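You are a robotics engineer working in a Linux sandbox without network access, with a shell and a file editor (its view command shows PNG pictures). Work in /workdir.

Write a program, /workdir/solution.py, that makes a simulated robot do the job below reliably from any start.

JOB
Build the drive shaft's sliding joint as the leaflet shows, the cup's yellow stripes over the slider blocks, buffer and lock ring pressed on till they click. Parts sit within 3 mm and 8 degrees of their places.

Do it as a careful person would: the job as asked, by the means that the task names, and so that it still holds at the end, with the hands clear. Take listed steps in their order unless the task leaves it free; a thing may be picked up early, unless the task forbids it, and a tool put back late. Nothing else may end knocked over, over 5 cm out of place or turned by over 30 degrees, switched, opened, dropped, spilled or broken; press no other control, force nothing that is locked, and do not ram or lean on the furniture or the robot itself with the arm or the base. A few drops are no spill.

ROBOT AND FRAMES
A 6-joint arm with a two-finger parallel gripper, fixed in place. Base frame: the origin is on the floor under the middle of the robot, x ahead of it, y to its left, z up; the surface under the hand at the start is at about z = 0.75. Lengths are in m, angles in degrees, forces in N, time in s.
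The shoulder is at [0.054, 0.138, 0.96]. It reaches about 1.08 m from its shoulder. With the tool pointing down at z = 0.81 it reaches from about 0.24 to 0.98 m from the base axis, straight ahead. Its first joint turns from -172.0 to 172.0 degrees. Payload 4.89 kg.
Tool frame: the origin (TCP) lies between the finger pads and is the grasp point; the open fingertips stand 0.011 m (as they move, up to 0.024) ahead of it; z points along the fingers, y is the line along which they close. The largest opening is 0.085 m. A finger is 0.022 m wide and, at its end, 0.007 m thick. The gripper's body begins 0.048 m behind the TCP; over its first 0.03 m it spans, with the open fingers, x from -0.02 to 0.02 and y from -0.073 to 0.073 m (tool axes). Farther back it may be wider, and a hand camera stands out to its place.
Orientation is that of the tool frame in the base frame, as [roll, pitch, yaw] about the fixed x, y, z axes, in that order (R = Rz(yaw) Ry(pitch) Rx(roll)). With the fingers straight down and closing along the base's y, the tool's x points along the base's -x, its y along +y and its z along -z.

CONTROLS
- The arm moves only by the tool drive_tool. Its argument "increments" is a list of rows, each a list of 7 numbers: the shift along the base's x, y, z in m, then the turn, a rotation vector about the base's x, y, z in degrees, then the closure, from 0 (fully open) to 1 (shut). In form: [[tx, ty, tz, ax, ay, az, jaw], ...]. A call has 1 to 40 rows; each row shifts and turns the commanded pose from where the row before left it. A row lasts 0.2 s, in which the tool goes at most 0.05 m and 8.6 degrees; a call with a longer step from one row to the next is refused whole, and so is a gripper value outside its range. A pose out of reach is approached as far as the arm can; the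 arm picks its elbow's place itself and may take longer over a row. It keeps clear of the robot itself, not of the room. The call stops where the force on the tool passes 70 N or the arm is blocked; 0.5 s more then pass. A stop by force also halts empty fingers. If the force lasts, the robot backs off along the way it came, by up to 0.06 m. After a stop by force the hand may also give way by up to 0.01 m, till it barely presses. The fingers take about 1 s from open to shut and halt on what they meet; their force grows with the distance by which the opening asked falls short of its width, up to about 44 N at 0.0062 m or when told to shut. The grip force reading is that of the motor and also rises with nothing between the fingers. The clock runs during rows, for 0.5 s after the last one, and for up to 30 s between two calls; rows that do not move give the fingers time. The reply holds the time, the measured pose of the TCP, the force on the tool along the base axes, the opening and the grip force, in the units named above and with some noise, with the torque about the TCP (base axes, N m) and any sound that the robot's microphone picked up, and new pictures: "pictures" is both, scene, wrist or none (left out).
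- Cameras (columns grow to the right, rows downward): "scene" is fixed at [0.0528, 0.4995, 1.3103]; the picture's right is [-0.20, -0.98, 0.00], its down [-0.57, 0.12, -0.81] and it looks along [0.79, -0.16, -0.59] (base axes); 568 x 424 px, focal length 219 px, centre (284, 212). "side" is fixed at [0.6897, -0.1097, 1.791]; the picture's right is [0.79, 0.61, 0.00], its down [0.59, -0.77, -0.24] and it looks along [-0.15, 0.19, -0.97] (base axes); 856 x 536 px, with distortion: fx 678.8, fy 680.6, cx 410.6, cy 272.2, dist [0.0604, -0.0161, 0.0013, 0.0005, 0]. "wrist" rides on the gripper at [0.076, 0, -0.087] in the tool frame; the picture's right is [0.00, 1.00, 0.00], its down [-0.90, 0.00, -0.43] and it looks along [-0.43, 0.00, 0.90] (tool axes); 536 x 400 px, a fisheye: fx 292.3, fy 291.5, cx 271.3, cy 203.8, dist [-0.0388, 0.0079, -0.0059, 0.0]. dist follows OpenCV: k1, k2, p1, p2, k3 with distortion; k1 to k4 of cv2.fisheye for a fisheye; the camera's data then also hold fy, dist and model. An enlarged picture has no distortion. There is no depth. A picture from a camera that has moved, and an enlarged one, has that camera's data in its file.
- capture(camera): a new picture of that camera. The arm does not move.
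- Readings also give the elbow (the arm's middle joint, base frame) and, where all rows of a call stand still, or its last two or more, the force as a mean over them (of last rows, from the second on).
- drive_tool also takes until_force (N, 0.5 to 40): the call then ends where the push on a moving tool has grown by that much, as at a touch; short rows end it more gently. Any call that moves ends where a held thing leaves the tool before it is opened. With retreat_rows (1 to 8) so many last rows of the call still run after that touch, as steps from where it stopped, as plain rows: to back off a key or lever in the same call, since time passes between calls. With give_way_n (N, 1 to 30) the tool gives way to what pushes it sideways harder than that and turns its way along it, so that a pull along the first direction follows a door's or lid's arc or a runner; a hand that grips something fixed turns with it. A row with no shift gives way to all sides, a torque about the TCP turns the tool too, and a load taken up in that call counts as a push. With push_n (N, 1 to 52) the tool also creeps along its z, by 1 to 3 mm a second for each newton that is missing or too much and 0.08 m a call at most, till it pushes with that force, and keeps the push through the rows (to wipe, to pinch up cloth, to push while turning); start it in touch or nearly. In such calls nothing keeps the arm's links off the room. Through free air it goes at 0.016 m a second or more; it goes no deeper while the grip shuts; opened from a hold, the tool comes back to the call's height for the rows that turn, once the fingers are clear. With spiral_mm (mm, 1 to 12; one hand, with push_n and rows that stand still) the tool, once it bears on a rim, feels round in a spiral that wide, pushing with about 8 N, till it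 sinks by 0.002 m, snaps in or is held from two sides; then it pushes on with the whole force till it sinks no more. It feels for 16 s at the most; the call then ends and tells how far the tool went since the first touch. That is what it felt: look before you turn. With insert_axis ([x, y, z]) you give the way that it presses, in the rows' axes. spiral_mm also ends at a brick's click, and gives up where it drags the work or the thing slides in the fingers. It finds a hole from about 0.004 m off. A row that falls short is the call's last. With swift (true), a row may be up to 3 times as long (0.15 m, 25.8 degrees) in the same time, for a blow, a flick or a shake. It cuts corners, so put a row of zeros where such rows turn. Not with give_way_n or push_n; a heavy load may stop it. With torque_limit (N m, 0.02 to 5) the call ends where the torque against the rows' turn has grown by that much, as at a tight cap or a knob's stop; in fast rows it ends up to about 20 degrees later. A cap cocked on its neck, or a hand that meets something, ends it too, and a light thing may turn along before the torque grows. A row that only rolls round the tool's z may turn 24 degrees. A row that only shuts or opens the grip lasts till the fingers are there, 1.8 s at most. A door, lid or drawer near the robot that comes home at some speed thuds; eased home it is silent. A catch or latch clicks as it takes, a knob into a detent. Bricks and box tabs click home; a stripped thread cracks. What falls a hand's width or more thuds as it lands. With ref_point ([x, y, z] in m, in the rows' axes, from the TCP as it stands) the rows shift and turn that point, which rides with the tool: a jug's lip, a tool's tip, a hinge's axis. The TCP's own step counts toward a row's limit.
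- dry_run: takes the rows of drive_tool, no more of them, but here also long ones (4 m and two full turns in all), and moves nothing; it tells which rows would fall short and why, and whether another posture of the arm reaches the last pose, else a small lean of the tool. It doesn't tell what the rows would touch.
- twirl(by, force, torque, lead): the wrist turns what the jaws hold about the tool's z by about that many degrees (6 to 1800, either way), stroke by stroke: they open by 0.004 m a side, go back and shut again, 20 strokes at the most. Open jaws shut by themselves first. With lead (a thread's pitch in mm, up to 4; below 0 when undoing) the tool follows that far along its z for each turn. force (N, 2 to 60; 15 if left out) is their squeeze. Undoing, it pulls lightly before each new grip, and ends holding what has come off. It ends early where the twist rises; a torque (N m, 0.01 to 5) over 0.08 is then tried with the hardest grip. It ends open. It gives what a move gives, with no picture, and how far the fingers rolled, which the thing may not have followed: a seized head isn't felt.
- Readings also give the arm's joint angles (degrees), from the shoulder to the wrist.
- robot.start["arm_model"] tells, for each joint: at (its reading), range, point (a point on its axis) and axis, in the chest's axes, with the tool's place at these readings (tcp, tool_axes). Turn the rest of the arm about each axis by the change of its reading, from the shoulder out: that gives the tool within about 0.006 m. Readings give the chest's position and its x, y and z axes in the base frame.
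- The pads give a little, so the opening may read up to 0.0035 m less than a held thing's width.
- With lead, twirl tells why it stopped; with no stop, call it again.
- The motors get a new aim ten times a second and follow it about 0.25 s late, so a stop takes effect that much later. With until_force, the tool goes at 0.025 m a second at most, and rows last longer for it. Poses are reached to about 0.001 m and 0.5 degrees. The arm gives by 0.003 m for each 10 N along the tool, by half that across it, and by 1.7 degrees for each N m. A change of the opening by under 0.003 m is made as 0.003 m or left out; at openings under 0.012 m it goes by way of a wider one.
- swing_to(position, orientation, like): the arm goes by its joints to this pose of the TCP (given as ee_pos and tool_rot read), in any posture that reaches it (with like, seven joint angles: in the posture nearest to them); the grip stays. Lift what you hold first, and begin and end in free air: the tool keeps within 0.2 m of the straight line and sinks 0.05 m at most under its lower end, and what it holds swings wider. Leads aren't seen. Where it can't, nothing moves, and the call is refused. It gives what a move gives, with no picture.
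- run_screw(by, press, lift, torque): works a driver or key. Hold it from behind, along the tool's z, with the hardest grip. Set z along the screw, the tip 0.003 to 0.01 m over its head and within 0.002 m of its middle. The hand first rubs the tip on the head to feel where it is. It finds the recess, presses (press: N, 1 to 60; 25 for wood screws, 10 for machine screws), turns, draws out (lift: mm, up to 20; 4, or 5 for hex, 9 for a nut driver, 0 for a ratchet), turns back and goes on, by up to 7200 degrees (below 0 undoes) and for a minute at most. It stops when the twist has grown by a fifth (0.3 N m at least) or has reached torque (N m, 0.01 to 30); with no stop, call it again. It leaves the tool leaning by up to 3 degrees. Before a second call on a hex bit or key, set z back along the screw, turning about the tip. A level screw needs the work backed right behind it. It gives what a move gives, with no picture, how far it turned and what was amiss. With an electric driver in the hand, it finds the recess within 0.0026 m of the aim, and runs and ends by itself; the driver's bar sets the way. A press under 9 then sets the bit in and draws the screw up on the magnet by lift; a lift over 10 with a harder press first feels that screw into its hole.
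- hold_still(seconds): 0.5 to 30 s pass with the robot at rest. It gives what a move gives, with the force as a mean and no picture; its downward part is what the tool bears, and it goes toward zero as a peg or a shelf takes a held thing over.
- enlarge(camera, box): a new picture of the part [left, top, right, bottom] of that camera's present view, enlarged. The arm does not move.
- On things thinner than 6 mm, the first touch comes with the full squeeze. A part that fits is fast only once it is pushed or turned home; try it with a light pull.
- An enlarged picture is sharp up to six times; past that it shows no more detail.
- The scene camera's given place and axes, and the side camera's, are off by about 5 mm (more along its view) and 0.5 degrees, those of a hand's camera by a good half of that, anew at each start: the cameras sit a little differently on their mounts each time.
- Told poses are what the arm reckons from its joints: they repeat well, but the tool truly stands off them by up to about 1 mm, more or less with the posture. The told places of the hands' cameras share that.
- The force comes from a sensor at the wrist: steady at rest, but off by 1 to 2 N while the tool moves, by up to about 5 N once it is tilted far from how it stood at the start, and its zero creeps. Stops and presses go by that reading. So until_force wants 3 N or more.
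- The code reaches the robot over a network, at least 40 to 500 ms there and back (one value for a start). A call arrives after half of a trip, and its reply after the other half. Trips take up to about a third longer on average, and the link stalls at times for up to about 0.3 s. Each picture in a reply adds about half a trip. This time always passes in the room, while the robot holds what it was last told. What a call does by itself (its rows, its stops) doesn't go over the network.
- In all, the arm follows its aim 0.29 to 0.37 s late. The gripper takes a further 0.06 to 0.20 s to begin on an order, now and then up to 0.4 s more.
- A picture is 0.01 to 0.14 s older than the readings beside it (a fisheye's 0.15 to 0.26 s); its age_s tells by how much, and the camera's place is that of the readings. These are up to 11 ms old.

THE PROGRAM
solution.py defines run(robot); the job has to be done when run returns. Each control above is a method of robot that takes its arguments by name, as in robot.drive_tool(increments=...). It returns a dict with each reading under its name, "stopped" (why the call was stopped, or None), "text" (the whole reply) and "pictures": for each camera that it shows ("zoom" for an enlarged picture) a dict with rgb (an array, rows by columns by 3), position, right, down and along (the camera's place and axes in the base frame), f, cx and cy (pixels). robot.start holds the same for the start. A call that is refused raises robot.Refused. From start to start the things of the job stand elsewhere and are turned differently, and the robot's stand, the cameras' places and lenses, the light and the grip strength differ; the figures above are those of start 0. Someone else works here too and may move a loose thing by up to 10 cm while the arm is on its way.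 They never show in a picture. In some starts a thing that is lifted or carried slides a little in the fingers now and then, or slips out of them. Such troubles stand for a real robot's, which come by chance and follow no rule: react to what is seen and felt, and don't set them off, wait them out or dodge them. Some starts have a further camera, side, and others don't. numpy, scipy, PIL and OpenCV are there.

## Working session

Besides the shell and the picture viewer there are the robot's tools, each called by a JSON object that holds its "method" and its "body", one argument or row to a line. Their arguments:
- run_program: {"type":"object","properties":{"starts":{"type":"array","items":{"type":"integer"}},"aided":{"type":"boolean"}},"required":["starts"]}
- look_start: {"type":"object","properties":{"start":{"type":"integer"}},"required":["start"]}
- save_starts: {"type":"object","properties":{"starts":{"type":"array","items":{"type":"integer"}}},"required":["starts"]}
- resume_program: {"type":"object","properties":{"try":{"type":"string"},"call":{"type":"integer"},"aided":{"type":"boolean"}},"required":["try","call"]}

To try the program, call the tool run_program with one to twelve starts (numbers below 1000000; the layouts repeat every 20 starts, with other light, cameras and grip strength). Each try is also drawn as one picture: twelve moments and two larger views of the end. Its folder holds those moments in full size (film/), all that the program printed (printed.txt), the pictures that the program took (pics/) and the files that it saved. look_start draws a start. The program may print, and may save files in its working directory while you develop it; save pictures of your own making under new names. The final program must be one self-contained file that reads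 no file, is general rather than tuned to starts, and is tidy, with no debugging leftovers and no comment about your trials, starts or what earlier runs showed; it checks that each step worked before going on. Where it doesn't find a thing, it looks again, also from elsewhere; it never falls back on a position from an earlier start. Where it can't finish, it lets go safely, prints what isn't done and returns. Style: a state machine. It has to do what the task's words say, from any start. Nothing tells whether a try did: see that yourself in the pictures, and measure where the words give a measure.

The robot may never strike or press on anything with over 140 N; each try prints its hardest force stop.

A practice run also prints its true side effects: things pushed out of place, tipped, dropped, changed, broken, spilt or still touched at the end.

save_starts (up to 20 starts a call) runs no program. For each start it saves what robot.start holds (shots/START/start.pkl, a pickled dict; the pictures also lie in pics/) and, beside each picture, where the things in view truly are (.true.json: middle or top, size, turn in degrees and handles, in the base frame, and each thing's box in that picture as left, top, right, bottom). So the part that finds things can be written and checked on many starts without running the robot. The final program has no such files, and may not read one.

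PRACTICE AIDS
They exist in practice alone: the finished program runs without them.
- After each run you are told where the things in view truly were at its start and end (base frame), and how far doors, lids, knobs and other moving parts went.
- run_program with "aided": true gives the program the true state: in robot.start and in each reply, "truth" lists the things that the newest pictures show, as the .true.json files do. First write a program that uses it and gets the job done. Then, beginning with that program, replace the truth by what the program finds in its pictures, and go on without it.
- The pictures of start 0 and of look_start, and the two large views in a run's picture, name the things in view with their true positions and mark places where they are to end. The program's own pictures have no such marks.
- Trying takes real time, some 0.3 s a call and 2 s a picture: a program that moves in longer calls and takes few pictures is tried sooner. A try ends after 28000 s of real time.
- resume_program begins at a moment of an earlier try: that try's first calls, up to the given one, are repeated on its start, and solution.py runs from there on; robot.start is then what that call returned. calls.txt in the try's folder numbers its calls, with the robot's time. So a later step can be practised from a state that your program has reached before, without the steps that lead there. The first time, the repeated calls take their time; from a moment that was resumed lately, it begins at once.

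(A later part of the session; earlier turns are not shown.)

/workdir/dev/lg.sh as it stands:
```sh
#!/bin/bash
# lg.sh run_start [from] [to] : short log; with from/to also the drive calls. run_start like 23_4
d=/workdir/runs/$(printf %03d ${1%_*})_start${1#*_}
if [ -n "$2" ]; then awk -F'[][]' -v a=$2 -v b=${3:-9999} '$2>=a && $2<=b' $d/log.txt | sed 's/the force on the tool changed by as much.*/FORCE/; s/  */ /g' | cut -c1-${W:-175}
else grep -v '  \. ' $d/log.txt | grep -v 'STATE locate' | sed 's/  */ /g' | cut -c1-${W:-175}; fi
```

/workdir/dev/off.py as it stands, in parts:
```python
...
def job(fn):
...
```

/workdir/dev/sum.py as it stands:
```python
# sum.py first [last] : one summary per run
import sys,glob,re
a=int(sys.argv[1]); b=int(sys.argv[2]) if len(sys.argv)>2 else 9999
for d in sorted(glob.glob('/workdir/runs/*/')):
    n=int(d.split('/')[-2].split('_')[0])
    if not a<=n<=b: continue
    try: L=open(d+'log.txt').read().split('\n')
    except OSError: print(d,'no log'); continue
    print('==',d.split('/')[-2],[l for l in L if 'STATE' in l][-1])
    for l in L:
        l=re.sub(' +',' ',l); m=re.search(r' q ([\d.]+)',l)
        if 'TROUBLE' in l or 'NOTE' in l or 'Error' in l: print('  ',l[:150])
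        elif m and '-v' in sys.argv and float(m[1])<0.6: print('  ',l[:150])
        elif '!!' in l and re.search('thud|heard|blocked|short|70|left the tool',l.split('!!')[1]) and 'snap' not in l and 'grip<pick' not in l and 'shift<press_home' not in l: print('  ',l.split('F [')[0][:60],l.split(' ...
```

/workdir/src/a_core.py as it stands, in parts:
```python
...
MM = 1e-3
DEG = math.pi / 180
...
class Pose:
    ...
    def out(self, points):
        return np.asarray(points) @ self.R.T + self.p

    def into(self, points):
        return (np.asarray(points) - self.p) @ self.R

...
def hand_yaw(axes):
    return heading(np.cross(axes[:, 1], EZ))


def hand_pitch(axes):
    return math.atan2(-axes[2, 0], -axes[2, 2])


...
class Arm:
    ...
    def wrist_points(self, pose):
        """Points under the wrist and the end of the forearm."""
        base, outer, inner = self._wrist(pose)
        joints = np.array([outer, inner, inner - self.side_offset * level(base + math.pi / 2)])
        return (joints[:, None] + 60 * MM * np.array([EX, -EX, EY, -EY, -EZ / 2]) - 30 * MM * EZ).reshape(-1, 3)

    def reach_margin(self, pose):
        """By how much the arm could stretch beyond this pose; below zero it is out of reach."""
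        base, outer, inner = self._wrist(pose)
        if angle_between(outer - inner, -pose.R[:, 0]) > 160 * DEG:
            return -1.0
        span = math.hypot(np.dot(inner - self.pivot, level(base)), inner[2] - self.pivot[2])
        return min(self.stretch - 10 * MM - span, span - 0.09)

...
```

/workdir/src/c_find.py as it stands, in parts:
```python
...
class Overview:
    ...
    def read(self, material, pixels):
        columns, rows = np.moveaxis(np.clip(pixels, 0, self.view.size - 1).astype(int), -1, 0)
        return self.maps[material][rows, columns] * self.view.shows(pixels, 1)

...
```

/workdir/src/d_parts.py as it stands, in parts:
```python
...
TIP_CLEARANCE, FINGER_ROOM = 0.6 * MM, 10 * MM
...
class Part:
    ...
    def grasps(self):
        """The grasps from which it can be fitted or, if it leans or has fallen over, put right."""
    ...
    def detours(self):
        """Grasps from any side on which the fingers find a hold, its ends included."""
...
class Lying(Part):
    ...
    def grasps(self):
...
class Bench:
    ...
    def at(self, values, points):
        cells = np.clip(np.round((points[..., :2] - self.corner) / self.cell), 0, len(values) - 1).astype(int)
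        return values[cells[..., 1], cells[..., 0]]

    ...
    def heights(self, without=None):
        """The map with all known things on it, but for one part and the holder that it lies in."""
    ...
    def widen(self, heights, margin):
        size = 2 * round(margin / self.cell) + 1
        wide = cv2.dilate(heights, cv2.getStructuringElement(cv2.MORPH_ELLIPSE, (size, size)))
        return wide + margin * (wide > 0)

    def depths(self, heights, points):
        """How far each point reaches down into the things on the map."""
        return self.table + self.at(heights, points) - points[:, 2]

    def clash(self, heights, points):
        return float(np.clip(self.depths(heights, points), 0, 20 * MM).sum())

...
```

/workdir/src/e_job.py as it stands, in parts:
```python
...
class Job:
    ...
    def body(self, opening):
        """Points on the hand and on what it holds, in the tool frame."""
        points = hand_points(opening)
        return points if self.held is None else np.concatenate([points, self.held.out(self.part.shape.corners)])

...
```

{"method": "run_program", "body": {
  "starts": [41,62,63,64,65,66,70,72,73,74],
  "aided": true
}}

```text
start 41: the program ran to its end; ended at 549 s after 270 calls; force stops 0; side effects: none; picture: runs/038_start41/film.png
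truly, at the start (base frame, m): rubber boot middle [0.784, 0.519, 0.775], turned -80.0 degrees; cross pin middle [0.531, 0.455, 0.765], turned -90.0 degrees; slider block middle [0.527, 0.314, 0.758], turned -121.0 degrees; slider block middle [0.411, 0.442, 0.758], turned 44.0 degrees; striped drive cup middle [0.439, 0.187, 0.79], turned 29.0 degrees; boot band middle [0.697, 0.394, 0.754], turned -112.0 degrees; stub bearing middle [0.374, 0.042, 0.756], turned -79.0 degrees; end buffer middle [0.401, 0.305, 0.756], turned -132.0 degrees; lock ring middle [0.635, -0.1, 0.764], turned -90.0 degrees
truly, at the end (base frame, m): rubber boot middle [0.352, 0.551, 0.775], turned 82.0 degrees; cross pin middle [0.531, 0.455, 0.765], turned -90.0 degrees; slider block middle [0.527, 0.314, 0.758], turned -121.0 degrees; slider block middle [0.411, 0.442, 0.758], turned 44.0 degrees; striped drive cup middle [0.439, 0.187, 0.79], turned 29.0 degrees; boot band middle [0.697, 0.394, 0.754], turned -112.0 degrees; stub bearing middle [0.374, 0.042, 0.756], turned -79.0 degrees; end buffer middle [0.401, 0.305, 0.756], turned -132.0 degrees; lock ring middle [0.635, -0.1, 0.764], turned -90.0 degrees; amber lens middle [0.505, 0.675, 0.776], turned -90.0 degrees; red lens middle [0.605, 0.675, 0.776], turned -90.0 degrees; white lens middle [0.525, 0.768, 0.776], turned -90.0 degrees
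Stopped: no good grip was had on the boot. Not fitted: boot, cross pin, left slider block, right slider block, buffer, cup, band, bearing, lock ring.

start 62: the program ran to its end; ended at 1336 s after 636 calls; force stops 0; side effects: none; picture: runs/038_start62/film.png
truly, at the start (base frame, m): rubber boot middle [0.775, -0.15, 0.775], turned 131.0 degrees; cross pin middle [0.662, -0.231, 0.765], turned -135.0 degrees; slider block middle [0.555, -0.393, 0.758], turned -109.0 degrees; slider block middle [0.533, -0.362, 0.758], turned -170.0 degrees; striped drive cup middle [0.684, -0.407, 0.79], turned -89.0 degrees; boot band middle [0.792, -0.274, 0.754], turned 172.0 degrees; stub bearing middle [0.566, -0.526, 0.756], turned 145.0 degrees; end buffer middle [0.452, -0.556, 0.756], turned 22.0 degrees; lock ring middle [0.343, -0.697, 0.764], turned -135.0 degrees; amber lens middle [0.799, -0.057, 0.776], turned -135.0 degrees
truly, at the end (base frame, m): rubber boot middle [0.502, -0.459, 0.83], turned 56.0 degrees; cross pin middle [0.502, -0.46, 0.871], turned 47.0 degrees; slider block middle [0.491, -0.471, 0.87], turned 46.0 degrees; slider block middle [0.513, -0.448, 0.87], turned 48.0 degrees; striped drive cup middle [0.502, -0.459, 0.887], turned -133.0 degrees; boot band middle [0.502, -0.459, 0.851], turned 107.0 degrees; stub bearing middle [0.502, -0.459, 0.919], turned 97.0 degrees; end buffer middle [0.502, -0.46, 0.889], turned 33.0 degrees; lock ring middle [0.343, -0.697, 0.764], turned -135.0 degrees; drive shaft leaflet middle [0.622, -0.705, 0.883], turned -135.0 degrees
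Stopped: the bearing was not found. Not fitted: bearing, lock ring.

start 63: the program ran to its end; ended at 1056 s after 458 calls; force stops 0; side effects: ds band on the floor; picture: runs/038_start63/film.png
truly, at the start (base frame, m): rubber boot middle [0.53, 0.218, 0.775], turned 101.0 degrees; cross pin middle [0.531, 0.305, 0.765], turned -90.0 degrees; slider block middle [0.613, 0.144, 0.758], turned -23.0 degrees; slider block middle [0.662, 0.307, 0.758], turned 27.0 degrees; striped drive cup middle [0.662, -0.319, 0.79], turned 86.0 degrees; boot band middle [0.442, 0.333, 0.754], turned -5.0 degrees; stub bearing middle [0.647, -0.07, 0.756], turned 98.0 degrees; end buffer middle [0.514, -0.318, 0.756], turned 135.0 degrees; lock ring middle [0.635, -0.25, 0.764], turned -90.0 degrees
truly, at the end (base frame, m): rubber boot middle [0.58, 0.03, 0.83], turned 82.0 degrees; cross pin middle [0.58, 0.03, 0.871], turned -88.0 degrees; slider block middle [0.581, 0.014, 0.87], turned -89.0 degrees; slider block middle [0.579, 0.046, 0.87], turned -90.0 degrees; striped drive cup middle [0.58, 0.03, 0.887], turned 93.0 degrees; boot band middle [-0.174, 0.284, 0.004], turned 130.0 degrees; stub bearing middle [0.647, -0.07, 0.756], turned 98.0 degrees; end buffer middle [0.58, 0.03, 0.889], turned 166.0 degrees; lock ring middle [0.635, -0.25, 0.764], turned -90.0 degrees; amber lens middle [0.505, 0.525, 0.776], turned -90.0 degrees; red lens middle [0.605, 0.525, 0.776], turned -90.0 degrees
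Stopped: the band was not found. Not fitted: band, bearing, lock ring.

start 64: the program ran to its end; ended at 1060 s after 561 calls; force stops 0; side effects: none; picture: runs/038_start64/film.png
truly, at the start (base frame, m): rubber boot middle [0.709, 0.029, 0.775], turned 100.0 degrees; cross pin middle [0.531, 0.305, 0.765], turned -90.0 degrees; slider block middle [0.436, 0.222, 0.758], turned -79.0 degrees; slider block middle [0.334, 0.281, 0.758], turned -5.0 degrees; striped drive cup middle [0.59, -0.379, 0.79], turned 169.0 degrees; boot band middle [0.581, 0.169, 0.754], turned 142.0 degrees; stub bearing middle [0.516, -0.126, 0.756], turned 160.0 degrees; end buffer middle [0.488, 0.044, 0.756], turned -90.0 degrees; lock ring middle [0.635, -0.25, 0.764], turned -90.0 degrees; drive shaft leaflet middle [0.866, 0.036, 0.883], turned -91.0 degrees
truly, at the end (base frame, m): 
The sliding joint is assembled.

start 65: the program ran to its end; ended at 1289 s after 673 calls; force stops 0; side effects: none; picture: runs/038_start65/film.png
truly, at the start (base frame, m): rubber boot middle [0.842, 0.361, 0.775], turned -29.0 degrees; cross pin middle [0.681, 0.255, 0.765], turned -90.0 degrees; slider block middle [0.836, 0.188, 0.758], turned 116.0 degrees; slider block middle [0.617, 0.028, 0.758], turned 93.0 degrees; striped drive cup middle [0.639, -0.151, 0.79], turned 58.0 degrees; boot band middle [0.846, -0.038, 0.754], turned 33.0 degrees; stub bearing middle [0.652, -0.232, 0.756], turned 67.0 degrees; end buffer middle [0.881, -0.193, 0.756], turned -150.0 degrees; lock ring middle [0.785, -0.3, 0.764], turned -90.0 degrees
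truly, at the end (base frame, m): rubber boot middle [0.73, -0.02, 0.83], turned -104.0 degrees; cross pin middle [0.73, -0.02, 0.871], turned 92.0 degrees; slider block middle [0.729, -0.004, 0.87], turned 90.0 degrees; slider block middle [0.731, -0.036, 0.87], turned -90.0 degrees; striped drive cup middle [0.73, -0.02, 0.887], turned 92.0 degrees; boot band middle [0.73, -0.02, 0.851], turned 82.0 degrees; stub bearing middle [0.73, -0.02, 0.911], turned 83.0 degrees; end buffer middle [0.73, -0.02, 0.889], turned -140.0 degrees; lock ring middle [0.73, -0.02, 0.919], turned -71.0 degrees; drive shaft leaflet middle [1.019, -0.02, 0.883], turned -90.0 degrees
The sliding joint is assembled.

start 66: the program ran to its end; ended at 1064 s after 504 calls; force stops 0; side effects: none; picture: runs/038_start66/film.png
truly, at the start (base frame, m): rubber boot middle [0.591, 0.279, 0.775], turned -124.0 degrees; cross pin middle [0.531, 0.405, 0.765], turned -90.0 degrees; slider block middle [0.657, 0.443, 0.758], turned -148.0 degrees; slider block middle [0.703, 0.533, 0.758], turned -73.0 degrees; striped drive cup middle [0.39, -0.207, 0.79], turned -167.0 degrees; boot band middle [0.626, -0.031, 0.754], turned -41.0 degrees; stub bearing middle [0.418, 0.006, 0.756], turned 51.0 degrees; end buffer middle [0.479, -0.086, 0.756], turned 13.0 degrees; lock ring middle [0.635, -0.15, 0.764], turned -90.0 degrees
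truly, at the end (base frame, m): rubber boot middle [0.58, 0.131, 0.831], turned -155.0 degrees; cross pin middle [0.58, 0.13, 0.871], turned 91.0 degrees; slider block middle [0.579, 0.146, 0.87], turned 90.0 degrees; slider block middle [0.58, 0.114, 0.87], turned -90.0 degrees; striped drive cup middle [0.579, 0.13, 0.887], turned 91.0 degrees; boot band middle [0.581, 0.124, 0.89], turned -33.0 degrees; stub bearing middle [0.393, 0.008, 0.756], turned 51.0 degrees; end buffer middle [0.58, 0.13, 0.889], turned -152.0 degrees; lock ring middle [0.635, -0.15, 0.764], turned -90.0 degrees
Stopped: the band was not found. Not fitted: band, bearing, lock ring.

start 70: the program ran to its end; ended at 1569 s after 694 calls; force stops 0; side effects: none; picture: runs/038_start70/film.png
truly, at the start (base frame, m): rubber boot middle [0.692, 0.129, 0.775], turned -174.0 degrees; cross pin middle [0.531, 0.355, 0.765], turned -90.0 degrees; slider block middle [0.65, 0.202, 0.758], turned -38.0 degrees; slider block middle [0.592, 0.358, 0.758], turned 74.0 degrees; striped drive cup middle [0.605, -0.063, 0.79], turned 9.0 degrees; boot band middle [0.697, 0.443, 0.754], turned 111.0 degrees; stub bearing middle [0.547, 0.238, 0.756], turned 57.0 degrees; end buffer middle [0.676, -0.057, 0.756], turned 165.0 degrees; lock ring middle [0.635, -0.2, 0.764], turned -90.0 degrees
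truly, at the end (base frame, m): rubber boot middle [0.58, 0.08, 0.83], turned 173.0 degrees; cross pin middle [0.58, 0.08, 0.871], turned 91.0 degrees; slider block middle [0.581, 0.064, 0.87], turned -89.0 degrees; slider block middle [0.58, 0.096, 0.87], turned -89.0 degrees; striped drive cup middle [0.58, 0.08, 0.887], turned 92.0 degrees; boot band middle [0.58, 0.08, 0.851], turned 53.0 degrees; stub bearing middle [0.581, 0.08, 0.911], turned 95.0 degrees; end buffer middle [0.58, 0.08, 0.889], turned 133.0 degrees; lock ring middle [0.58, 0.08, 0.919], turned -69.0 degrees; drive shaft leaflet middle [0.86, 0.073, 0.883], turned -88.0 degrees
The sliding joint is assembled.

start 72: the program ran to its end; ended at 1536 s after 780 calls; force stops 0; side effects: none; picture: runs/038_start72/film.png
truly, at the start (base frame, m): rubber boot middle [0.546, 0.06, 0.775], turned 97.0 degrees; cross pin middle [0.68, 0.307, 0.765], turned -89.0 degrees; slider block middle [0.852, 0.292, 0.758], turned 75.0 degrees; slider block middle [0.816, 0.141, 0.758], turned -83.0 degrees; striped drive cup middle [0.737, 0.174, 0.79], turned -103.0 degrees; boot band middle [0.639, -0.028, 0.754], turned -85.0 degrees; stub bearing middle [0.859, 0.06, 0.756], turned -154.0 degrees; end buffer middle [0.861, 0.173, 0.756], turned 81.0 degrees; lock ring middle [0.785, -0.25, 0.764], turned -90.0 degrees
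truly, at the end (base frame, m): rubber boot middle [0.73, 0.03, 0.83], turned 88.0 degrees; cross pin middle [0.73, 0.03, 0.871], turned 91.0 degrees; slider block middle [0.731, 0.014, 0.87], turned -89.0 degrees; slider block middle [0.729, 0.046, 0.87], turned 91.0 degrees; striped drive cup middle [0.73, 0.03, 0.887], turned -88.0 degrees; boot band middle [0.73, 0.03, 0.851], turned -73.0 degrees; stub bearing middle [0.73, 0.029, 0.911], turned 97.0 degrees; end buffer middle [0.73, 0.03, 0.889], turned 143.0 degrees; lock ring middle [0.743, -0.038, 0.757], turned 68.0 degrees; drive shaft leaflet middle [1.019, 0.03, 0.883], turned -90.0 degrees
Stopped: the fingers missed the lock ring. Not fitted: lock ring.

start 73: the program ran to its end; ended at 437 s after 201 calls; force stops 0; side effects: ds boot on the floor; tl lens1 was pushed out of place; picture: runs/038_start73/film.png
truly, at the start (base frame, m): rubber boot middle [0.603, -0.055, 0.775], turned -48.0 degrees; cross pin middle [0.631, 0.305, 0.765], turned -90.0 degrees; slider block middle [0.643, 0.152, 0.758], turned -7.0 degrees; slider block middle [0.681, 0.196, 0.758], turned -104.0 degrees; striped drive cup middle [0.616, -0.174, 0.79], turned -32.0 degrees; boot band middle [0.692, -0.092, 0.754], turned -91.0 degrees; stub bearing middle [0.788, -0.182, 0.756], turned 68.0 degrees; end buffer middle [0.778, -0.072, 0.756], turned -160.0 degrees; lock ring middle [0.735, -0.25, 0.764], turned -90.0 degrees; amber lens middle [0.605, 0.525, 0.776], turned -90.0 degrees; red lens middle [0.705, 0.525, 0.776], turned -90.0 degrees; white lens middle [0.625, 0.618, 0.776], turned -90.0 degrees
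truly, at the end (base frame, m): rubber boot middle [0.081, -0.291, 0.024], turned 166.0 degrees; cross pin middle [0.631, 0.305, 0.765], turned -90.0 degrees; slider block middle [0.643, 0.152, 0.758], turned -7.0 degrees; slider block middle [0.681, 0.196, 0.758], turned -104.0 degrees; striped drive cup middle [0.616, -0.174, 0.79], turned -32.0 degrees; boot band middle [0.692, -0.092, 0.754], turned -91.0 degrees; stub bearing middle [0.788, -0.182, 0.756], turned 68.0 degrees; end buffer middle [0.778, -0.072, 0.756], turned -160.0 degrees; lock ring middle [0.735, -0.25, 0.764], turned -90.0 degrees; red lens middle [0.539, 0.372, 0.776], turned -59.0 degrees; amber lens middle [0.605, 0.525, 0.776], turned -90.0 degrees; white lens middle [0.625, 0.618, 0.776], turned -90.0 degrees; wire guard middle [0.805, 0.68, 0.782], turned -90.0 degrees
Stopped: the boot is not where it was. Not fitted: boot, cross pin, left slider block, right slider block, buffer, cup, band, bearing, lock ring.

start 74: the program ran to its end; ended at 793 s after 413 calls; force stops 0; side effects: none; picture: runs/038_start74/film.png
truly, at the start (base frame, m): rubber boot middle [0.665, 0.43, 0.775], turned -163.0 degrees; cross pin middle [0.581, 0.455, 0.765], turned -90.0 degrees; slider block middle [0.574, 0.318, 0.758], turned -170.0 degrees; slider block middle [0.534, 0.168, 0.758], turned -122.0 degrees; striped drive cup middle [0.692, 0.015, 0.79], turned 56.0 degrees; boot band middle [0.736, 0.191, 0.754], turned 67.0 degrees; stub bearing middle [0.475, 0.186, 0.756], turned -19.0 degrees; end buffer middle [0.73, -0.063, 0.756], turned -21.0 degrees; lock ring middle [0.685, -0.1, 0.764], turned -90.0 degrees
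truly, at the end (base frame, m): rubber boot middle [0.63, 0.18, 0.831], turned 157.0 degrees; cross pin middle [0.63, 0.18, 0.871], turned 92.0 degrees; slider block middle [0.631, 0.164, 0.87], turned -90.0 degrees; slider block middle [0.63, 0.196, 0.87], turned 90.0 degrees; striped drive cup middle [0.63, 0.18, 0.887], turned 91.0 degrees; boot band middle [0.632, 0.172, 0.891], turned 161.0 degrees; stub bearing middle [0.475, 0.186, 0.756], turned -19.0 degrees; end buffer middle [0.63, 0.18, 0.889], turned -77.0 degrees; lock ring middle [0.685, -0.1, 0.764], turned -90.0 degrees
Stopped: the band was not found. Not fitted: band, bearing, lock ring.
```

```bash
cd /workdir; python3 dev/sum.py 38 | grep -vE 'NOTE (fill True|blocks)|on purpose|press_home|stopped in row [0-9]+: the held.*measured one|grip<_follow2' | sed 's/stopped in row [0-9]*: //; s/the commanded po.*//' | cut -c1-130
```

```text
== 038_start41 [269] STATE give_up boot t545 cpu30
   [82] . follow<_follow2<travel<seat_part [175.2 290.2 84.8] [  the held thing left the tool; 
   [269] TROUBLE Impasse no good grip was had on the boot
== 038_start62 [635] STATE give_up bearing t1332 cpu76
   [105] NOTE dropping cross pin [ 1.6 81.2 36.5]
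   [204] TROUBLE Setback the right slider block is not where it was
   [335] TROUBLE Setback the buffer has moved
   [355] NOTE dropping buffer [ 84.4 -88.1 68. ]
   [422] NOTE dropping cup [ 70.2 127.3 61.8]
   [430] TROUBLE Setback the cup slipped out of the fingers
   [467] TROUBLE Setback the cup would not go on
   [558] NOTE dropping bearing [ -0.3 0.8 198.4]
   [635] TROUBLE Impasse the bearing was not found
== 038_start63 [457] STATE give_up band t1050 cpu63
   [118] NOTE dropping cross pin [-0.7 80.8 34.8]
   [135] TROUBLE Setback the cross pin has moved
   [221] NOTE dropping right slider block [ 24. 77.6 129.3]
   [382] NOTE dropping band [-37.3 82.2 185.1]
   [385] . rest<recover [-34.4 82.7 204.1] [179.8, -34.8, -169.  heard: thud
   [457] TROUBLE Impasse the band was not found
== 038_start64 [560] STATE finish  t1057 cpu44
   [130] NOTE dropping left slider block [-76.4 107. 30.9]
   [191] NOTE dropping right slider block [-84.2 86.6 94.9]
   [270] NOTE dropping buffer [-61.4 9. 125.3]
   [407] NOTE dropping band [ 1. 95.1 169.8]
   [450] NOTE dropping bearing [-10.2 -28. 197.9]
   [517] . follow<_follow2<travel<seat_part [ 26.9 -142.7 63.5]  the held thing left the tool; 
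== 038_start65 [672] STATE finish  t1286 cpu54
   [83] NOTE dropping boot [ 55.1 184.1 47.1]
   [123] TROUBLE Setback the fingers missed the boot
   [169] . follow<_follow2<travel<seat_part [-62.2 101. 105.9]   the held thing left the tool; 
   [186] . follow<_follow2<travel<seat_part [-54.4 86.7 134.2]   the held thing left the tool; 
   [274] NOTE fill False [82, 47, 9] 0.21 [82, 52, 15] 0.30 [98, 82, 35] 0.43 [114, 94, 39] 0.41 [np.float64(-7.0)]
   [275] TROUBLE Setback the left slider block missed the pin
   [352] NOTE dropping right slider block [-43.9 21.5 159.8]
   [514] NOTE dropping band [ 23.1 -3.5 197.9]
   [582] NOTE dropping bearing [ -46.6 -127.3 68.6]
== 038_start66 [503] STATE give_up band t1059 cpu72
   [81] NOTE dropping boot [ 7.1 108.7 89.9]
   [229] NOTE dropping buffer [-32.7 -67.3 148. ]
   [356] NOTE dropping cup [-27.2 -49.1 199.8]
   [428] NOTE dropping band [ 1.5 -9.4 196.1]
   [503] TROUBLE Impasse the band was not found
== 038_start70 [693] STATE finish  t1565 cpu62
   [80] TROUBLE Setback the fingers missed the boot
   [98] NOTE dropping boot [ 71. 30.3 180.1]
   [117] TROUBLE Setback the fingers missed the boot
   [185] TROUBLE Setback the fingers missed the boot
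   [229] TROUBLE Setback the cross pin does not sit well in the fingers
   [329] NOTE dropping right slider block [ 37.9 62.1 125.9]
   [411] NOTE dropping buffer [ 70.9 -102.7 75. ]
   [509] NOTE dropping band [ 90.5 287.8 28.1]
   [551] NOTE dropping bearing [ -0.8 8.9 198.1]
   [644] . follow<_follow2<travel<seat_part [ 26.1 -133.8 61.3]  the held thing left the tool; 
== 038_start72 [779] STATE give_up lock ring t1533 cpu112
   [122] NOTE dropping cross pin [ -6.5 203. 76.4]
   [146] TROUBLE Setback the cross pin does not sit well in the fingers
   [236] NOTE dropping right slider block [ 83.6 178.6 62. ]
   [320] NOTE dropping buffer [ 60.1 67.6 104.7]
   [385] NOTE dropping cup [ 3.7 67.7 198.7]
   [422] . follow<_follow2<travel<seat_cup [-132. 258.2 75.7] [  the held thing left the tool; 
   [440] . follow<_follow2<travel<seat_cup [-25.6 51.4 209.2] [  heard: thud | the held thing left the tool; 
   [520] NOTE dropping band [-21. -13.3 196.1]
   [543] . follow<_follow2<travel<seat_part [-204.7 -59.4 44.9]  the held thing left the tool; 
   [587] NOTE dropping bearing [ 24.3 3. 197.6]
   [661] NOTE dropping lock ring [ 14. -75.2 193.6]
   [679] TROUBLE Setback the fingers missed the lock ring
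   [696] TROUBLE Setback something is in the way at the lock ring
   [712] TROUBLE Setback the fingers missed the lock ring
   [725] TROUBLE Setback the fingers missed the lock ring
   [738] TROUBLE Setback the fingers missed the lock ring
   [752] TROUBLE Setback the fingers missed the lock ring
   [766] TROUBLE Setback the fingers missed the lock ring
   [779] TROUBLE Setback the fingers missed the lock ring
== 038_start73 [200] STATE give_up boot t433 cpu44
   [80] NOTE dropping boot [-42.1 -45.6 179.2]
   [119] TROUBLE Setback the boot is not where it was
   [146] TROUBLE Setback the boot is not where it was
   [155] TROUBLE Setback the boot is not where it was
   [164] TROUBLE Setback the boot is not where it was
   [173] TROUBLE Setback the boot is not where it was
   [182] TROUBLE Setback the boot is not where it was
   [191] TROUBLE Setback the boot is not where it was
   [200] TROUBLE Setback the boot is not where it was
== 038_start74 [412] STATE give_up band t788 cpu58
   [224] . follow<_follow2<travel<seat_part [ 100.2 -242.6 89.1  the held thing left the tool; 
   [337] NOTE dropping band [ 2.9 -16.6 194.8]
   [412] TROUBLE Impasse the band was not found
```

```bash
cd /workdir && echo 41; W=150 dev/lg.sh 38_41 82 270 | grep -E 'q 0.[4-9]|grip<pick|grip<let_go' | head -30; echo 73;  W=150 dev/lg.sh 38_73 80 160 | grep -E 'q 0.[4-9]|grip<pick|grip<let_go|TROU' | head -30; echo 65;  W=150 dev/lg.sh 38_65 83 200 | grep -E 'q 0.[4-9]|grip<pick|grip<let_go|TROU' | head -30
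```

```text
41
[89] fit o020_boot_exam q 0.70 p [763. 474.6 773.1] moved [23. 28.8 -1.9] rot [ 0.2 -0.4 -90.3] err [0.0, 2.6, -0.9] yaw -44 tilt 67
[91] fit o023_boot_exam q 0.82 p [762.2 473.4 773.6] moved [22. 21.5 -1.5] rot [ -1. 0.6 -90.7] err [-0.8, 1.4, -0.4] yaw -44 tilt 67
[96] . grip<pick [183.3 278.1 43.4] [-180.0, 17.9, 89.9] F [-0.1 1.1 1.9] w51.5 g5 
[108] . grip<let_go<set_down [ 24.5 184.9 39.5] [180.0, 18.2, -149.8] F [ 0. -0.5 0.1] w67.2 g0 
[113] fit o026_boot_exam q 0.56 p [592.6 359.9 773.7] moved [ 1.8 -6.6 -1.5] rot [ 0.6 -0.5 29.8] err [-0.4, 1.9, -0.3] yaw 77 tilt 67
[115] fit o029_boot_exam q 0.61 p [592.6 359.8 773.3] moved [ 3. -11.4 -1.7] rot [-0.9 -0.4 29.2] err [-0.4, 1.8, -0.7] yaw 77 tilt 67
[120] . grip<pick [ 25.7 184. 40.5] [-179.9, -0.3, -150.4] F [0.2 0.3 0.9] w51.5 g4 
[129] . grip<let_go<set_down [ 47.9 138.7 38.8] [-180.0, -0.3, -149.9] F [-0.5 -0.1 -0.5] w67.2 g0 
[134] fit o032_boot_exam q 0.55 p [615.3 313.6 773.8] moved [ 2.2 -7.3 -1.4] rot [ 0.8 -0.6 28.9] err [0.3, 1.6, -0.2] yaw 76 tilt 67
[136] fit o035_boot_exam q 0.62 p [614.7 314. 773.1] moved [ 2.3 -10.8 -1.9] rot [ 0.5 -0. 29.6] err [-0.3, 2.0, -0.9] yaw 76 tilt 67
[140] . grip<pick [ 46.9 138.7 40.3] [180.0, 0.1, -150.9] F [ 0.1 -0.2 1.9] w51.5 g4 
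[148] . grip<let_go<set_down [ 72.4 305.1 38.9] [180.0, 0.0, -149.9] F [0.1 0.5 0.5] w67.5 g0 
[153] fit o038_boot_exam q 0.60 p [639.6 479.7 773.4] moved [-0.6 -9.9 -1.7] rot [-0.3 -0.6 30.1] err [-0.4, 1.7, -0.6] yaw 77 tilt 67
[155] fit o041_boot_exam q 0.60 p [639.2 479.8 772.7] moved [ 2.8 -11.5 -2.2] rot [ 0.2 0.1 30.8] err [-0.8, 1.8, -1.3] yaw 77 tilt 67
[162] . grip<pick [ 72.4 305.6 40.4] [179.8, -0.1, -149.5] F [-0.3 0.2 1.4] w51.5 g4 
[170] . grip<let_go<set_down [ 25.3 355.5 38.9] [179.8, -0.1, -150.0] F [ 0.7 -0.2 0.6] w67.2 g0 
[175] fit o044_boot_exam q 0.56 p [591.6 529.5 773.5] moved [ 1.2 -6.3 -1.7] rot [ 0.5 -0.5 30.3] err [-0.4, 1.5, -0.5] yaw 77 tilt 67
[177] fit o047_boot_exam q 0.58 p [591.2 529.6 772.9] moved [ 2.7 -11.4 -2.1] rot [-0.3 -0.3 30.2] err [-0.8, 1.6, -1.1] yaw 77 tilt 67
[181] . grip<pick [ 25.1 354.9 40.4] [179.8, 0.0, -149.9] F [-0.2 0.1 1.5] w51.5 g5 
[189] . grip<let_go<set_down [-123.6 360.5 38.7] [179.9, -0.1, -120.2] F [0.7 0. 0. ] w67.5 g0 
[194] fit o050_boot_exam q 0.58 p [447.9 529.1 773.4] moved [ 9.3 -20.8 -1.8] rot [-0.4 -0.8 59.8] err [-0.1, 2.1, -0.6] yaw 107 tilt 67
[196] fit o053_boot_exam q 0.63 p [447.5 529. 772.7] moved [ 11.1 -19.8 -2.3] rot [ 0. -0.1 60.2] err [-0.5, 2.0, -1.3] yaw 107 tilt 67
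[203] . grip<pick [-123.7 360.1 41.5] [179.9, 0.0, -120.0] F [-0.2 -0.1 1.2] w52.0 g4 
[217] . grip<let_go<set_down [-171.5 360.2 35. ] [179.8, 0.1, -120.0] F [ 0.1 0.2 -0.5] w67.2 g0 
[222] fit o056_boot_exam q 0.59 p [400.1 528.2 773.4] moved [ 11.8 -21.9 -1.8] rot [ 0.3 -0.6 60.2] err [0.1, 1.2, -0.6] yaw 107 tilt 67
[224] fit o059_boot_exam q 0.65 p [399.7 528.2 772.8] moved [ 11.1 -19.7 -2.2] rot [-0. -0.1 60.5] err [-0.3, 1.2, -1.2] yaw 107 tilt 67
[229] . grip<pick [-171.5 359.5 39.8] [-179.9, 0.2, -119.6] F [-0.2 0.8 1.2] w52.0 g5 
[241] . grip<let_go<set_down [-219.3 360.4 35.7] [-179.9, 0.2, -120.2] F [ 0.3 0.2 -0.2] w67.2 g0 
[246] fit o062_boot_exam q 0.57 p [352.2 528.3 773.5] moved [ 10.8 -21.2 -1.7] rot [ 0.4 -0.5 59.6] err [-0.8, 1.3, -0.5] yaw 107 tilt 67
[248] fit o065_boot_exam q 0.67 p [351.5 527.9 772.6] moved [ 10.4 -20. -2.3] rot [ 0. 0.2 59.4] err [-1.5, 0.9, -1.4] yaw 107 tilt 67
73
[82] TROUBLE Setback dropped on purpose
[89] fit o029_boot_exam q 0.41 p [647.9 -0.7 786.9] moved [ 9.7 14.9 2.1] rot [ 0. 3.3 -0.1] err [566.9, 290.3, 762.9] yaw 166 tilt 67
[117] fit o080_boot_exam q 0.57 p [714.8 528.5 774.9] moved [14.2 2.7 0.6] rot [-0. -0.2 0.2] err [633.8, 819.5, 750.9] yaw 166 tilt 67
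[117] fit o081_boot_exam q 0.46 p [714.5 531.5 775.3] moved [14.1 5.6 1.4] rot [0.3 0.4 0. ] err [633.5, 822.5, 751.3] yaw 166 tilt 67
[117] fit o083_boot_exam q 0.50 p [707.1 529.5 779.3] moved [51.6 7.2 0.9] rot [ -0.9 0.1 -171.3] err [626.1, 820.5, 755.3] yaw 166 tilt 67
[117] fit o084_boot_exam q 0.44 p [713. 530.6 779. ] moved [12.5 4.9 1. ] rot [-0.3 0.2 0. ] err [632.0, 821.6, 755.0] yaw 166 tilt 67
[117] fit o086_boot_exam q 0.50 p [706.5 528.8 781.8] moved [51. 6.3 -0.5] rot [ -0.6 0. -171.7] err [625.5, 819.8, 757.8] yaw 166 tilt 67
[117] fit o087_boot_exam q 0.44 p [701.9 532.5 783.2] moved [1.3 6.8 1.3] rot [-0.2 0. -0. ] err [620.9, 823.5, 759.2] yaw 166 tilt 67
[117] fit o089_boot_exam q 0.45 p [705.6 529.4 786.2] moved [50. 8.7 0.4] rot [ 1.2 0.3 -167.2] err [624.6, 820.4, 762.2] yaw 166 tilt 67
[119] fit o092_boot_exam q 0.45 p [714.3 526.9 774.3] moved [-0.6 -1.4 0.3] rot [ 0.1 0.4 -0.4] err [633.3, 817.9, 750.3] yaw 166 tilt 67
[119] TROUBLE Setback the boot is not where it was
[126] fit o094_boot_exam q 0.40 p [704.3 524.4 774. ] moved [-3.9 -2.2 -0. ] rot [-0. -0. 0.] err [623.3, 815.4, 750.0] yaw 166 tilt 67
[126] fit o095_boot_exam q 0.57 p [714.6 528.7 774.8] moved [6.2 2.2 1. ] rot [-0. 0.8 0.1] err [633.6, 819.7, 750.8] yaw 166 tilt 67
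[126] fit o096_boot_exam q 0.41 p [715.2 532.4 775.3] moved [6.2 5.6 1.3] rot [ 0.6 -1.7 -0. ] err [634.2, 823.4, 751.3] yaw 166 tilt 67
[128] fit o098_boot_exam q 0.51 p [714.7 526.7 774.9] moved [ 0.3 -1.9 0.4] rot [ 0.1 -1. -0.5] err [633.7, 817.7, 750.9] yaw 166 tilt 67
[132] . grip<pick [ 48.4 496.1 43.1] [179.9, 0.0, 179.8] F [ 0.5 -0.2 0.5] w56.1 g23 
[139] . grip<let_go<set_down [-121. 353.7 43.3] [-179.9, -0.2, -149.8] F [ 0.4 -0.3 -0. ] w67.3 g0 
[144] fit o100_boot_exam q 0.42 p [538.5 372.4 773.9] moved [-4.2 1.7 -0.1] rot [-0. 0. 0.] err [457.5, 663.4, 749.9] yaw 166 tilt 67
[144] fit o101_boot_exam q 0.56 p [546. 378.1 775.2] moved [ 6.7 -4.6 1.1] rot [-0.1 0.2 31.9] err [465.0, 669.1, 751.2] yaw 166 tilt 67
[146] fit o104_boot_exam q 0.47 p [537.1 372.9 775.4] moved [ 2.3 14.2 0.8] rot [ -0.7 -0.9 -59.3] err [456.1, 663.9, 751.4] yaw 166 tilt 67
[146] TROUBLE Setback the boot is not where it was
[153] fit o107_boot_exam q 0.55 p [546.3 377.3 774.9] moved [ 6.6 -5. 1.1] rot [-0.5 0.7 29.7] err [465.3, 668.3, 750.9] yaw 166 tilt 67
[153] fit o108_boot_exam q 0.40 p [554.6 367.6 773.8] moved [11.7 -3.7 -0.2] rot [ 0.7 -0.8 0. ] err [473.6, 658.6, 749.8] yaw 166 tilt 67
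[155] fit o110_boot_exam q 0.45 p [537.2 373.4 775.1] moved [ 2.3 15.6 0.7] rot [ -0.3 -0.5 -59.9] err [456.2, 664.4, 751.1] yaw 166 tilt 67
[155] TROUBLE Setback the boot is not where it was
65
[85] TROUBLE Setback dropped on purpose
[92] fit o020_boot_exam q 0.73 p [774.9 135.2 772.4] moved [32.5 26.7 -2.1] rot [ 0.2 0.2 -107.9] err [-0.1, 0.2, -1.6] yaw -27 tilt 67
[94] fit o023_boot_exam q 0.71 p [774.7 135.6 772.8] moved [29.3 22.1 -1.9] rot [ 0.1 -0.8 -107.1] err [-0.3, 0.6, -1.2] yaw -27 tilt 67
[100] . grip<pick [ 41.5 142.3 41.2] [-179.9, -0.2, -107.4] F [ 0.3 -0.1 1.7] w51.2 g4 
[109] . grip<let_go<set_down [-73.7 132.7 38.8] [-179.8, -0.1, 180.0] F [0.7 0.6 1.1] w67.7 g0 
[114] fit o026_boot_exam q 0.66 p [668.7 112.6 773.2] moved [53.5 1.6 -1.1] rot [ -0.9 0.2 179.4] err [-0.3, -0.4, -0.8] yaw -100 tilt 67
[116] fit o029_boot_exam q 0.84 p [668.8 112.9 774. ] moved [45.5 0.1 -0.8] rot [ 0.8 -0.9 179.1] err [-0.2, -0.1, 0.0] yaw -100 tilt 67
[123] . grip<pick [-77.7 132.8 35.1] [179.9, 29.7, 179.0] F [-0.9 0.6 2.4] w54.0 g0 
[123] TROUBLE Setback the fingers missed the boot
[130] fit o032_boot_exam q 0.65 p [670. 112.7 772.8] moved [55.5 1.5 -1.7] rot [ -0.5 0.4 178.8] err [0.0, -0.3, -1.2] yaw -100 tilt 67
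[132] fit o035_boot_exam q 0.83 p [669.9 112.7 773.9] moved [45.2 -0.6 -0.9] rot [ 0.7 -0.7 178.3] err [-0.1, -0.3, -0.1] yaw -100 tilt 67
[138] . grip<pick [-76.3 132.9 36.7] [179.7, 30.1, 178.4] F [-0.7 0. 3.1] w51.2 g4 
[151] . grip<let_go<set_down [-77.5 133.1 38.1] [-179.8, -36.5, -180.0] F [-0.3 0.2 0.6] w67.7 g0 
[156] fit o037_boot_exam q 0.90 p [646.5 113.6 774.3] moved [-0.7 -1.7 -0.1] rot [-0. -0. 0.] err [-0.5, 0.6, -0.7] yaw -112 tilt 0
[158] fit o040_boot_exam q 0.60 p [646.8 113.4 774.1] moved [ 0.3 -0.2 -0.3] rot [-0. 0. 0.] err [-0.2, 0.4, -0.9] yaw -112 tilt 0
[164] fit o043_boot_conf q 0.60 p [646.7 113.3 774.1] moved [-0.1 -0.1 0. ] rot [ 0. 0. -0.] err [-0.3, 0.3, -0.9] yaw -112 tilt 0
[166] fit o044_boot_conf q 0.60 p [646.8 113.5 773.8] moved [ 0. 0.1 -0.3] rot [-0. 0. -0.] err [-0.2, 0.5, -1.2] yaw -112 tilt 0
[167] . grip<pick [-81.9 132.8 54.7] [-179.9, 0.0, -169.9] F [-0.5 0. 2.8] w51.6 g4 
[168] fit o045_boot_meas q 0.48 p [646.5 113.2 774.1] moved [0.2 0.4 0. ] rot [0. 0. 0.] err [-0.5, 0.2, -0.9] yaw -112 tilt 0
[169] TROUBLE Setback the arm was stopped: stopped in row 8: the held thing left the tool; the commanded pose is now the measured one
[176] fit o046_boot_exam q 0.86 p [659.8 90.3 774.4] moved [-1.9 -2.5 -0. ] rot [-0. -0. 0.] err [-0.2, 0.3, -0.6] yaw -116 tilt 0
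[178] fit o049_boot_exam q 0.61 p [659.2 90.1 774.5] moved [-0.6 -0.3 0.1] rot [-0. 0. -0.] err [-0.8, 0.1, -0.5] yaw -116 tilt 0
[181] fit o052_boot_conf q 0.57 p [659.8 90.1 774.1] moved [ 0.6 -0. -0.4] rot [-0. 0. -0.] err [-0.2, 0.1, -0.9] yaw -116 tilt 0
[183] fit o053_boot_conf q 0.58 p [658.9 89.7 774.3] moved [-0.3 -0.3 -0.2] rot [-0. 0. -0.] err [-1.1, -0.3, -0.7] yaw -116 tilt 0
[184] . grip<pick [-69.6 109.7 53.7] [180.0, -0.1, -170.2] F [-0.4 0.5 2.6] w51.6 g4 
[185] fit o054_boot_meas q 0.60 p [658.6 89.8 774.5] moved [ 0.6 -0. 0. ] rot [-0. 0. -0.] err [-1.4, -0.2, -0.5] yaw -117 tilt 0
[186] TROUBLE Setback the arm was stopped: stopped in row 9: the held thing left the tool; the commanded pose is now the measured one
[193] fit o055_boot_exam q 0.87 p [664.1 85.1 774.4] moved [-1.8 -4.9 -0.1] rot [-0. -0. 0.] err [-0.9, 0.1, -0.6] yaw -123 tilt 0
[195] fit o058_boot_exam q 0.65 p [663.9 85.1 774.2] moved [-0.2 -0. -0.2] rot [-0. 0. 0.] err [-1.1, 0.1, -0.8] yaw -123 tilt 0
[199] fit o061_boot_conf q 0.59 p [664. 85.1 774.2] moved [ 0. 0. -0.1] rot [-0. 0. 0.] err [-1.0, 0.1, -0.8] yaw -123 tilt 0
```

```bash
cd /workdir && W=230 dev/lg.sh 38_65 121 124; W=230 dev/lg.sh 38_70 78 81;  W=230 dev/lg.sh 38_70 115 118; W=230 dev/lg.sh 38_70 183 186; grep -E '^(123|122)\b' runs/038_start65/calls.txt | cut -c1-200; echo; W=200 dev/lg.sh 38_62 558 570 | head -20; grep -h "TRUTH" runs/038_start66/log.txt | tail -1 | cut -c1-50; grep -h '_band_' runs/038_start66/log.txt runs/038_start74/log.txt | grep find | tr -s ' ' | cut -c1-170
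```

```text
[121] . feel<pick [-76.8 133.1 80.2] [179.7, 30.0, 178.9] F [0. 0.5 1. ] w69.2 g0 
[122] . feel<pick [-77.1 132.7 35.4] [179.7, 30.0, 178.9] F [-0.6 0.2 0.7] w69.2 g0 
[123] . grip<pick [-77.7 132.8 35.1] [179.9, 29.7, 179.0] F [-0.9 0.6 2.4] w54.0 g0 
[123] TROUBLE Setback the fingers missed the boot
[123] STATE recover boot t238 cpu16
[124] . rest<recover [-76.7 132.8 35.3] [179.9, 29.7, 179.0] F [-0.6 0.1 1.4] w51.2 g4 
[78] . feel<pick [111. 48.4 54. ] [-179.9, 0.0, -179.8] F [-0.1 0.7 0.2] w69.2 g0 
[79] fit o017_boot_conf q 0.56 p [692. 129.1 774.1] moved [ 0.2 0.6 -0.4] rot [-0. 0. 0.] err [0.0, 0.1, -0.9] yaw -174 tilt 0
[80] . grip<pick [111. 48.3 53.9] [-179.8, 0.1, -179.8] F [-0.1 0.3 1.6] w46.8 g0 
[80] TROUBLE Setback the fingers missed the boot
[80] STATE recover boot t175 cpu12
[81] . rest<recover [111.1 48.3 54.4] [-179.8, 0.1, -179.8] F [0.1 0.2 2. ] w50.1 g5 
[115] . feel<pick [138.6 -37.1 43.7] [180.0, 31.9, 97.3] F [-0.4 0.6 0.3] w68.8 g0 
[116] . grip<pick [138.4 -36.8 44.2] [-179.9, 32.3, 97.4] F [-1.1 1. 2.1] w51.6 g9 !! stopped in row 3: the held thing left the tool; the commanded pose is now the measured one
[117] . grip<pick [138.2 -36.8 44.2] [-179.8, 32.3, 97.5] F [-0.5 0.5 0.5] w58.0 g1 !! stopped in row 2: the held thing left the tool; the commanded pose is now the measured one
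[117] TROUBLE Setback the fingers missed the boot
[117] STATE recover boot t265 cpu17
[118] . rest<recover [138.1 -35.7 45.5] [-179.8, 32.3, 97.5] F [-1. 1.1 4.2] w50.1 g6 
[183] fit o058_boot_conf q 0.57 p [469.7 -27.7 774.6] moved [-0.4 0.3 -0.1] rot [ 0. 0. -0.] err [-1.3, -0.7, -0.4] yaw 142 tilt 0
[184] . grip<pick [-109.1 -108.5 52.7] [-179.8, 0.3, -179.9] F [0. 0.3 1.4] w53.2 g14 !! stopped in row 3: the held thing left the tool; the commanded pose is now the measured one
[185] . grip<pick [-109.2 -108.2 53.7] [-179.8, 0.3, -179.8] F [0.1 0.4 0.6] w46.8 g0 !! stopped in row 3: the held thing left the tool; the commanded pose is now the measured one
[185] TROUBLE Setback the fingers missed the boot
[185] STATE recover boot t449 cpu25
[186] . rest<recover [-109.2 -108.3 53.5] [-179.8, 0.3, -179.8] F [-0.1 0.4 2.5] w49.7 g6 
122 235.2 s drive_tool
123 238.0 s drive_tool

[558] . follow<_follow2<travel<seat_part [ -0.4 0.8 216.8] [-180.0, -0.1, 135.3] F [ 0.4 -0.2 -0.6] w41.5 g35 
[558] NOTE dropping bearing [ -0.3 0.8 198.4]
[559] . grip<_follow2<travel<seat_part [ -0.4 0.8 216.8] [-180.0, -0.1, 135.3] F [ 0.5 -0.2 -0. ] w51.9 g0 
[560] . _follow2<travel<seat_part [ -0.5 0.7 216.8] [-180.0, -0.1, 135.3] F [ 0.4 -0.2 0.1] w31.9 g0 
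[560] TROUBLE Setback dropped on purpose
[560] STATE recover bearing t1171 cpu56
[561] . rest<recover [ -0.5 0.7 216.8] [-180.0, -0.1, 135.3] F [ 0.4 -0.2 0.1] w31.9 g0 
[562] . grip<recover [ -0.4 0.8 216.8] [-180.0, -0.1, 135.3] F [ 0.4 -0.2 0.1] w49.9 g0 
[563] . shift<back_off<recover [ -1.2 0.7 266.7] [-180.0, -0.1, 135.3] F [ 0.2 -0.2 0.2] w49.9 g0 
[563] STATE look_at_shaft bearing t1176 cpu56
[564] . follow<_follow2<travel<find_on_shaft [-42.5 -0.7 256.8] [-179.9, 19.9, 135.3] F [ 0.1 0.3 -1.2] w84.7 g0 
[565] fit o146_bearing_find q 0.48 p [ 502. -459.2 918.4] moved [-0.2 -1.2 7.9] rot [ 0.1 -0.2 0. ] err [0.0, -0.2, -0.6] yaw 97 tilt 8
[565] STATE locate bearing t1180 cpu56
[566] . follow<_follow2<travel<overlook [-25.1 0.3 333.7] [-179.9, 0.1, 135.2] F [-0. 0.3 0.4] w84.7 g0 
[568] . follow<_follow2<travel<search [ 33.2 2.7 232.7] [-179.9, 0.0, 134.2] F [ 0.4 -0.2 0.2] w84.7 g0 
[569] fit o147_bearing_exam q 0.21 p [ 535.5 -499.2 755.6] moved [-24. 14.1 -0.2] rot [-0. -0. -0.] err [33.5, -40.2, -163.4] yaw 97 tilt 8
[569] fit o148_bearing_exam q 0.23 p [ 537.4 -499.5 757.7] moved [-19.6 12.9 -3. ] rot [ 0.8 -1.4 136.4] err [35.4, -40.5, -161.3] yaw 97 tilt 8
[570] . follow<_follow2<travel<search [ 54.2 19.9 232.6] [-179.9, 0.0, 135.5] F [ 0.3 0.1 -0.1] w84.7 g0 
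[417] TRUTH [('boot', [1, 1, 81], -155.0, 0), ('pi
[435] fit o130_band_find q 0.58 p [578.9 130.1 843.8] moved [-0.4 0.8 -6.5] rot [-0.1 0.1 -0. ] err [-2.1, 6.1, -46.2] yaw -33 tilt 39
[344] fit o091_band_find q 0.61 p [629.6 180.4 844.4] moved [-0.5 0.8 -6.5] rot [ 0.1 -0. -0. ] err [-2.4, 8.4, -46.6] yaw 161 tilt 44
```

```bash
cd /workdir && cat > /tmp/t.py <<'EOF'
exec(open('dev/off.py').read())
j=job('runs/038_start41/s115_pick.st')
arm=j.arm; b=j.bench; p=j.part
H=b.heights(without=p); near,far=b.widen(H,3*MM),b.widen(H,12*MM)
for g in p.grasps()+p.detours()[:2]:
    pts=np.concatenate([g.out(j.body(g.width+FINGER_ROOM)),arm.wrist_points(g)])
    d=b.depths(near,pts)
    print(g.p,round(hand_yaw(g.R)/DEG),round(hand_pitch(g.R)/DEG),'reach',arm.reach_margin(g),'clash',b.clash(near,pts),b.clash(far,pts),g.into(pts[d>0][:3])*1000,b.at(near,pts[d>0][:3]))
EOF
python3 /tmp/t.py
```

```text
[0.61 0.37 0.79] -150 30 reach -1.0 clash 0.0 0.0 [] []
[0.61 0.37 0.78] 30 -37 reach 0.08922566745665472 clash 0.014844488977369119 0.02 [[  51.25 -154.4  -240.94]] [0.27]
[0.6  0.37 0.79] 30 0 reach 0.26016221000557627 clash 0.0 0.0 [] []
[0.6  0.37 0.79] 30 18 reach 0.3360156298921499 clash 0.0 0.0 [] []
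```

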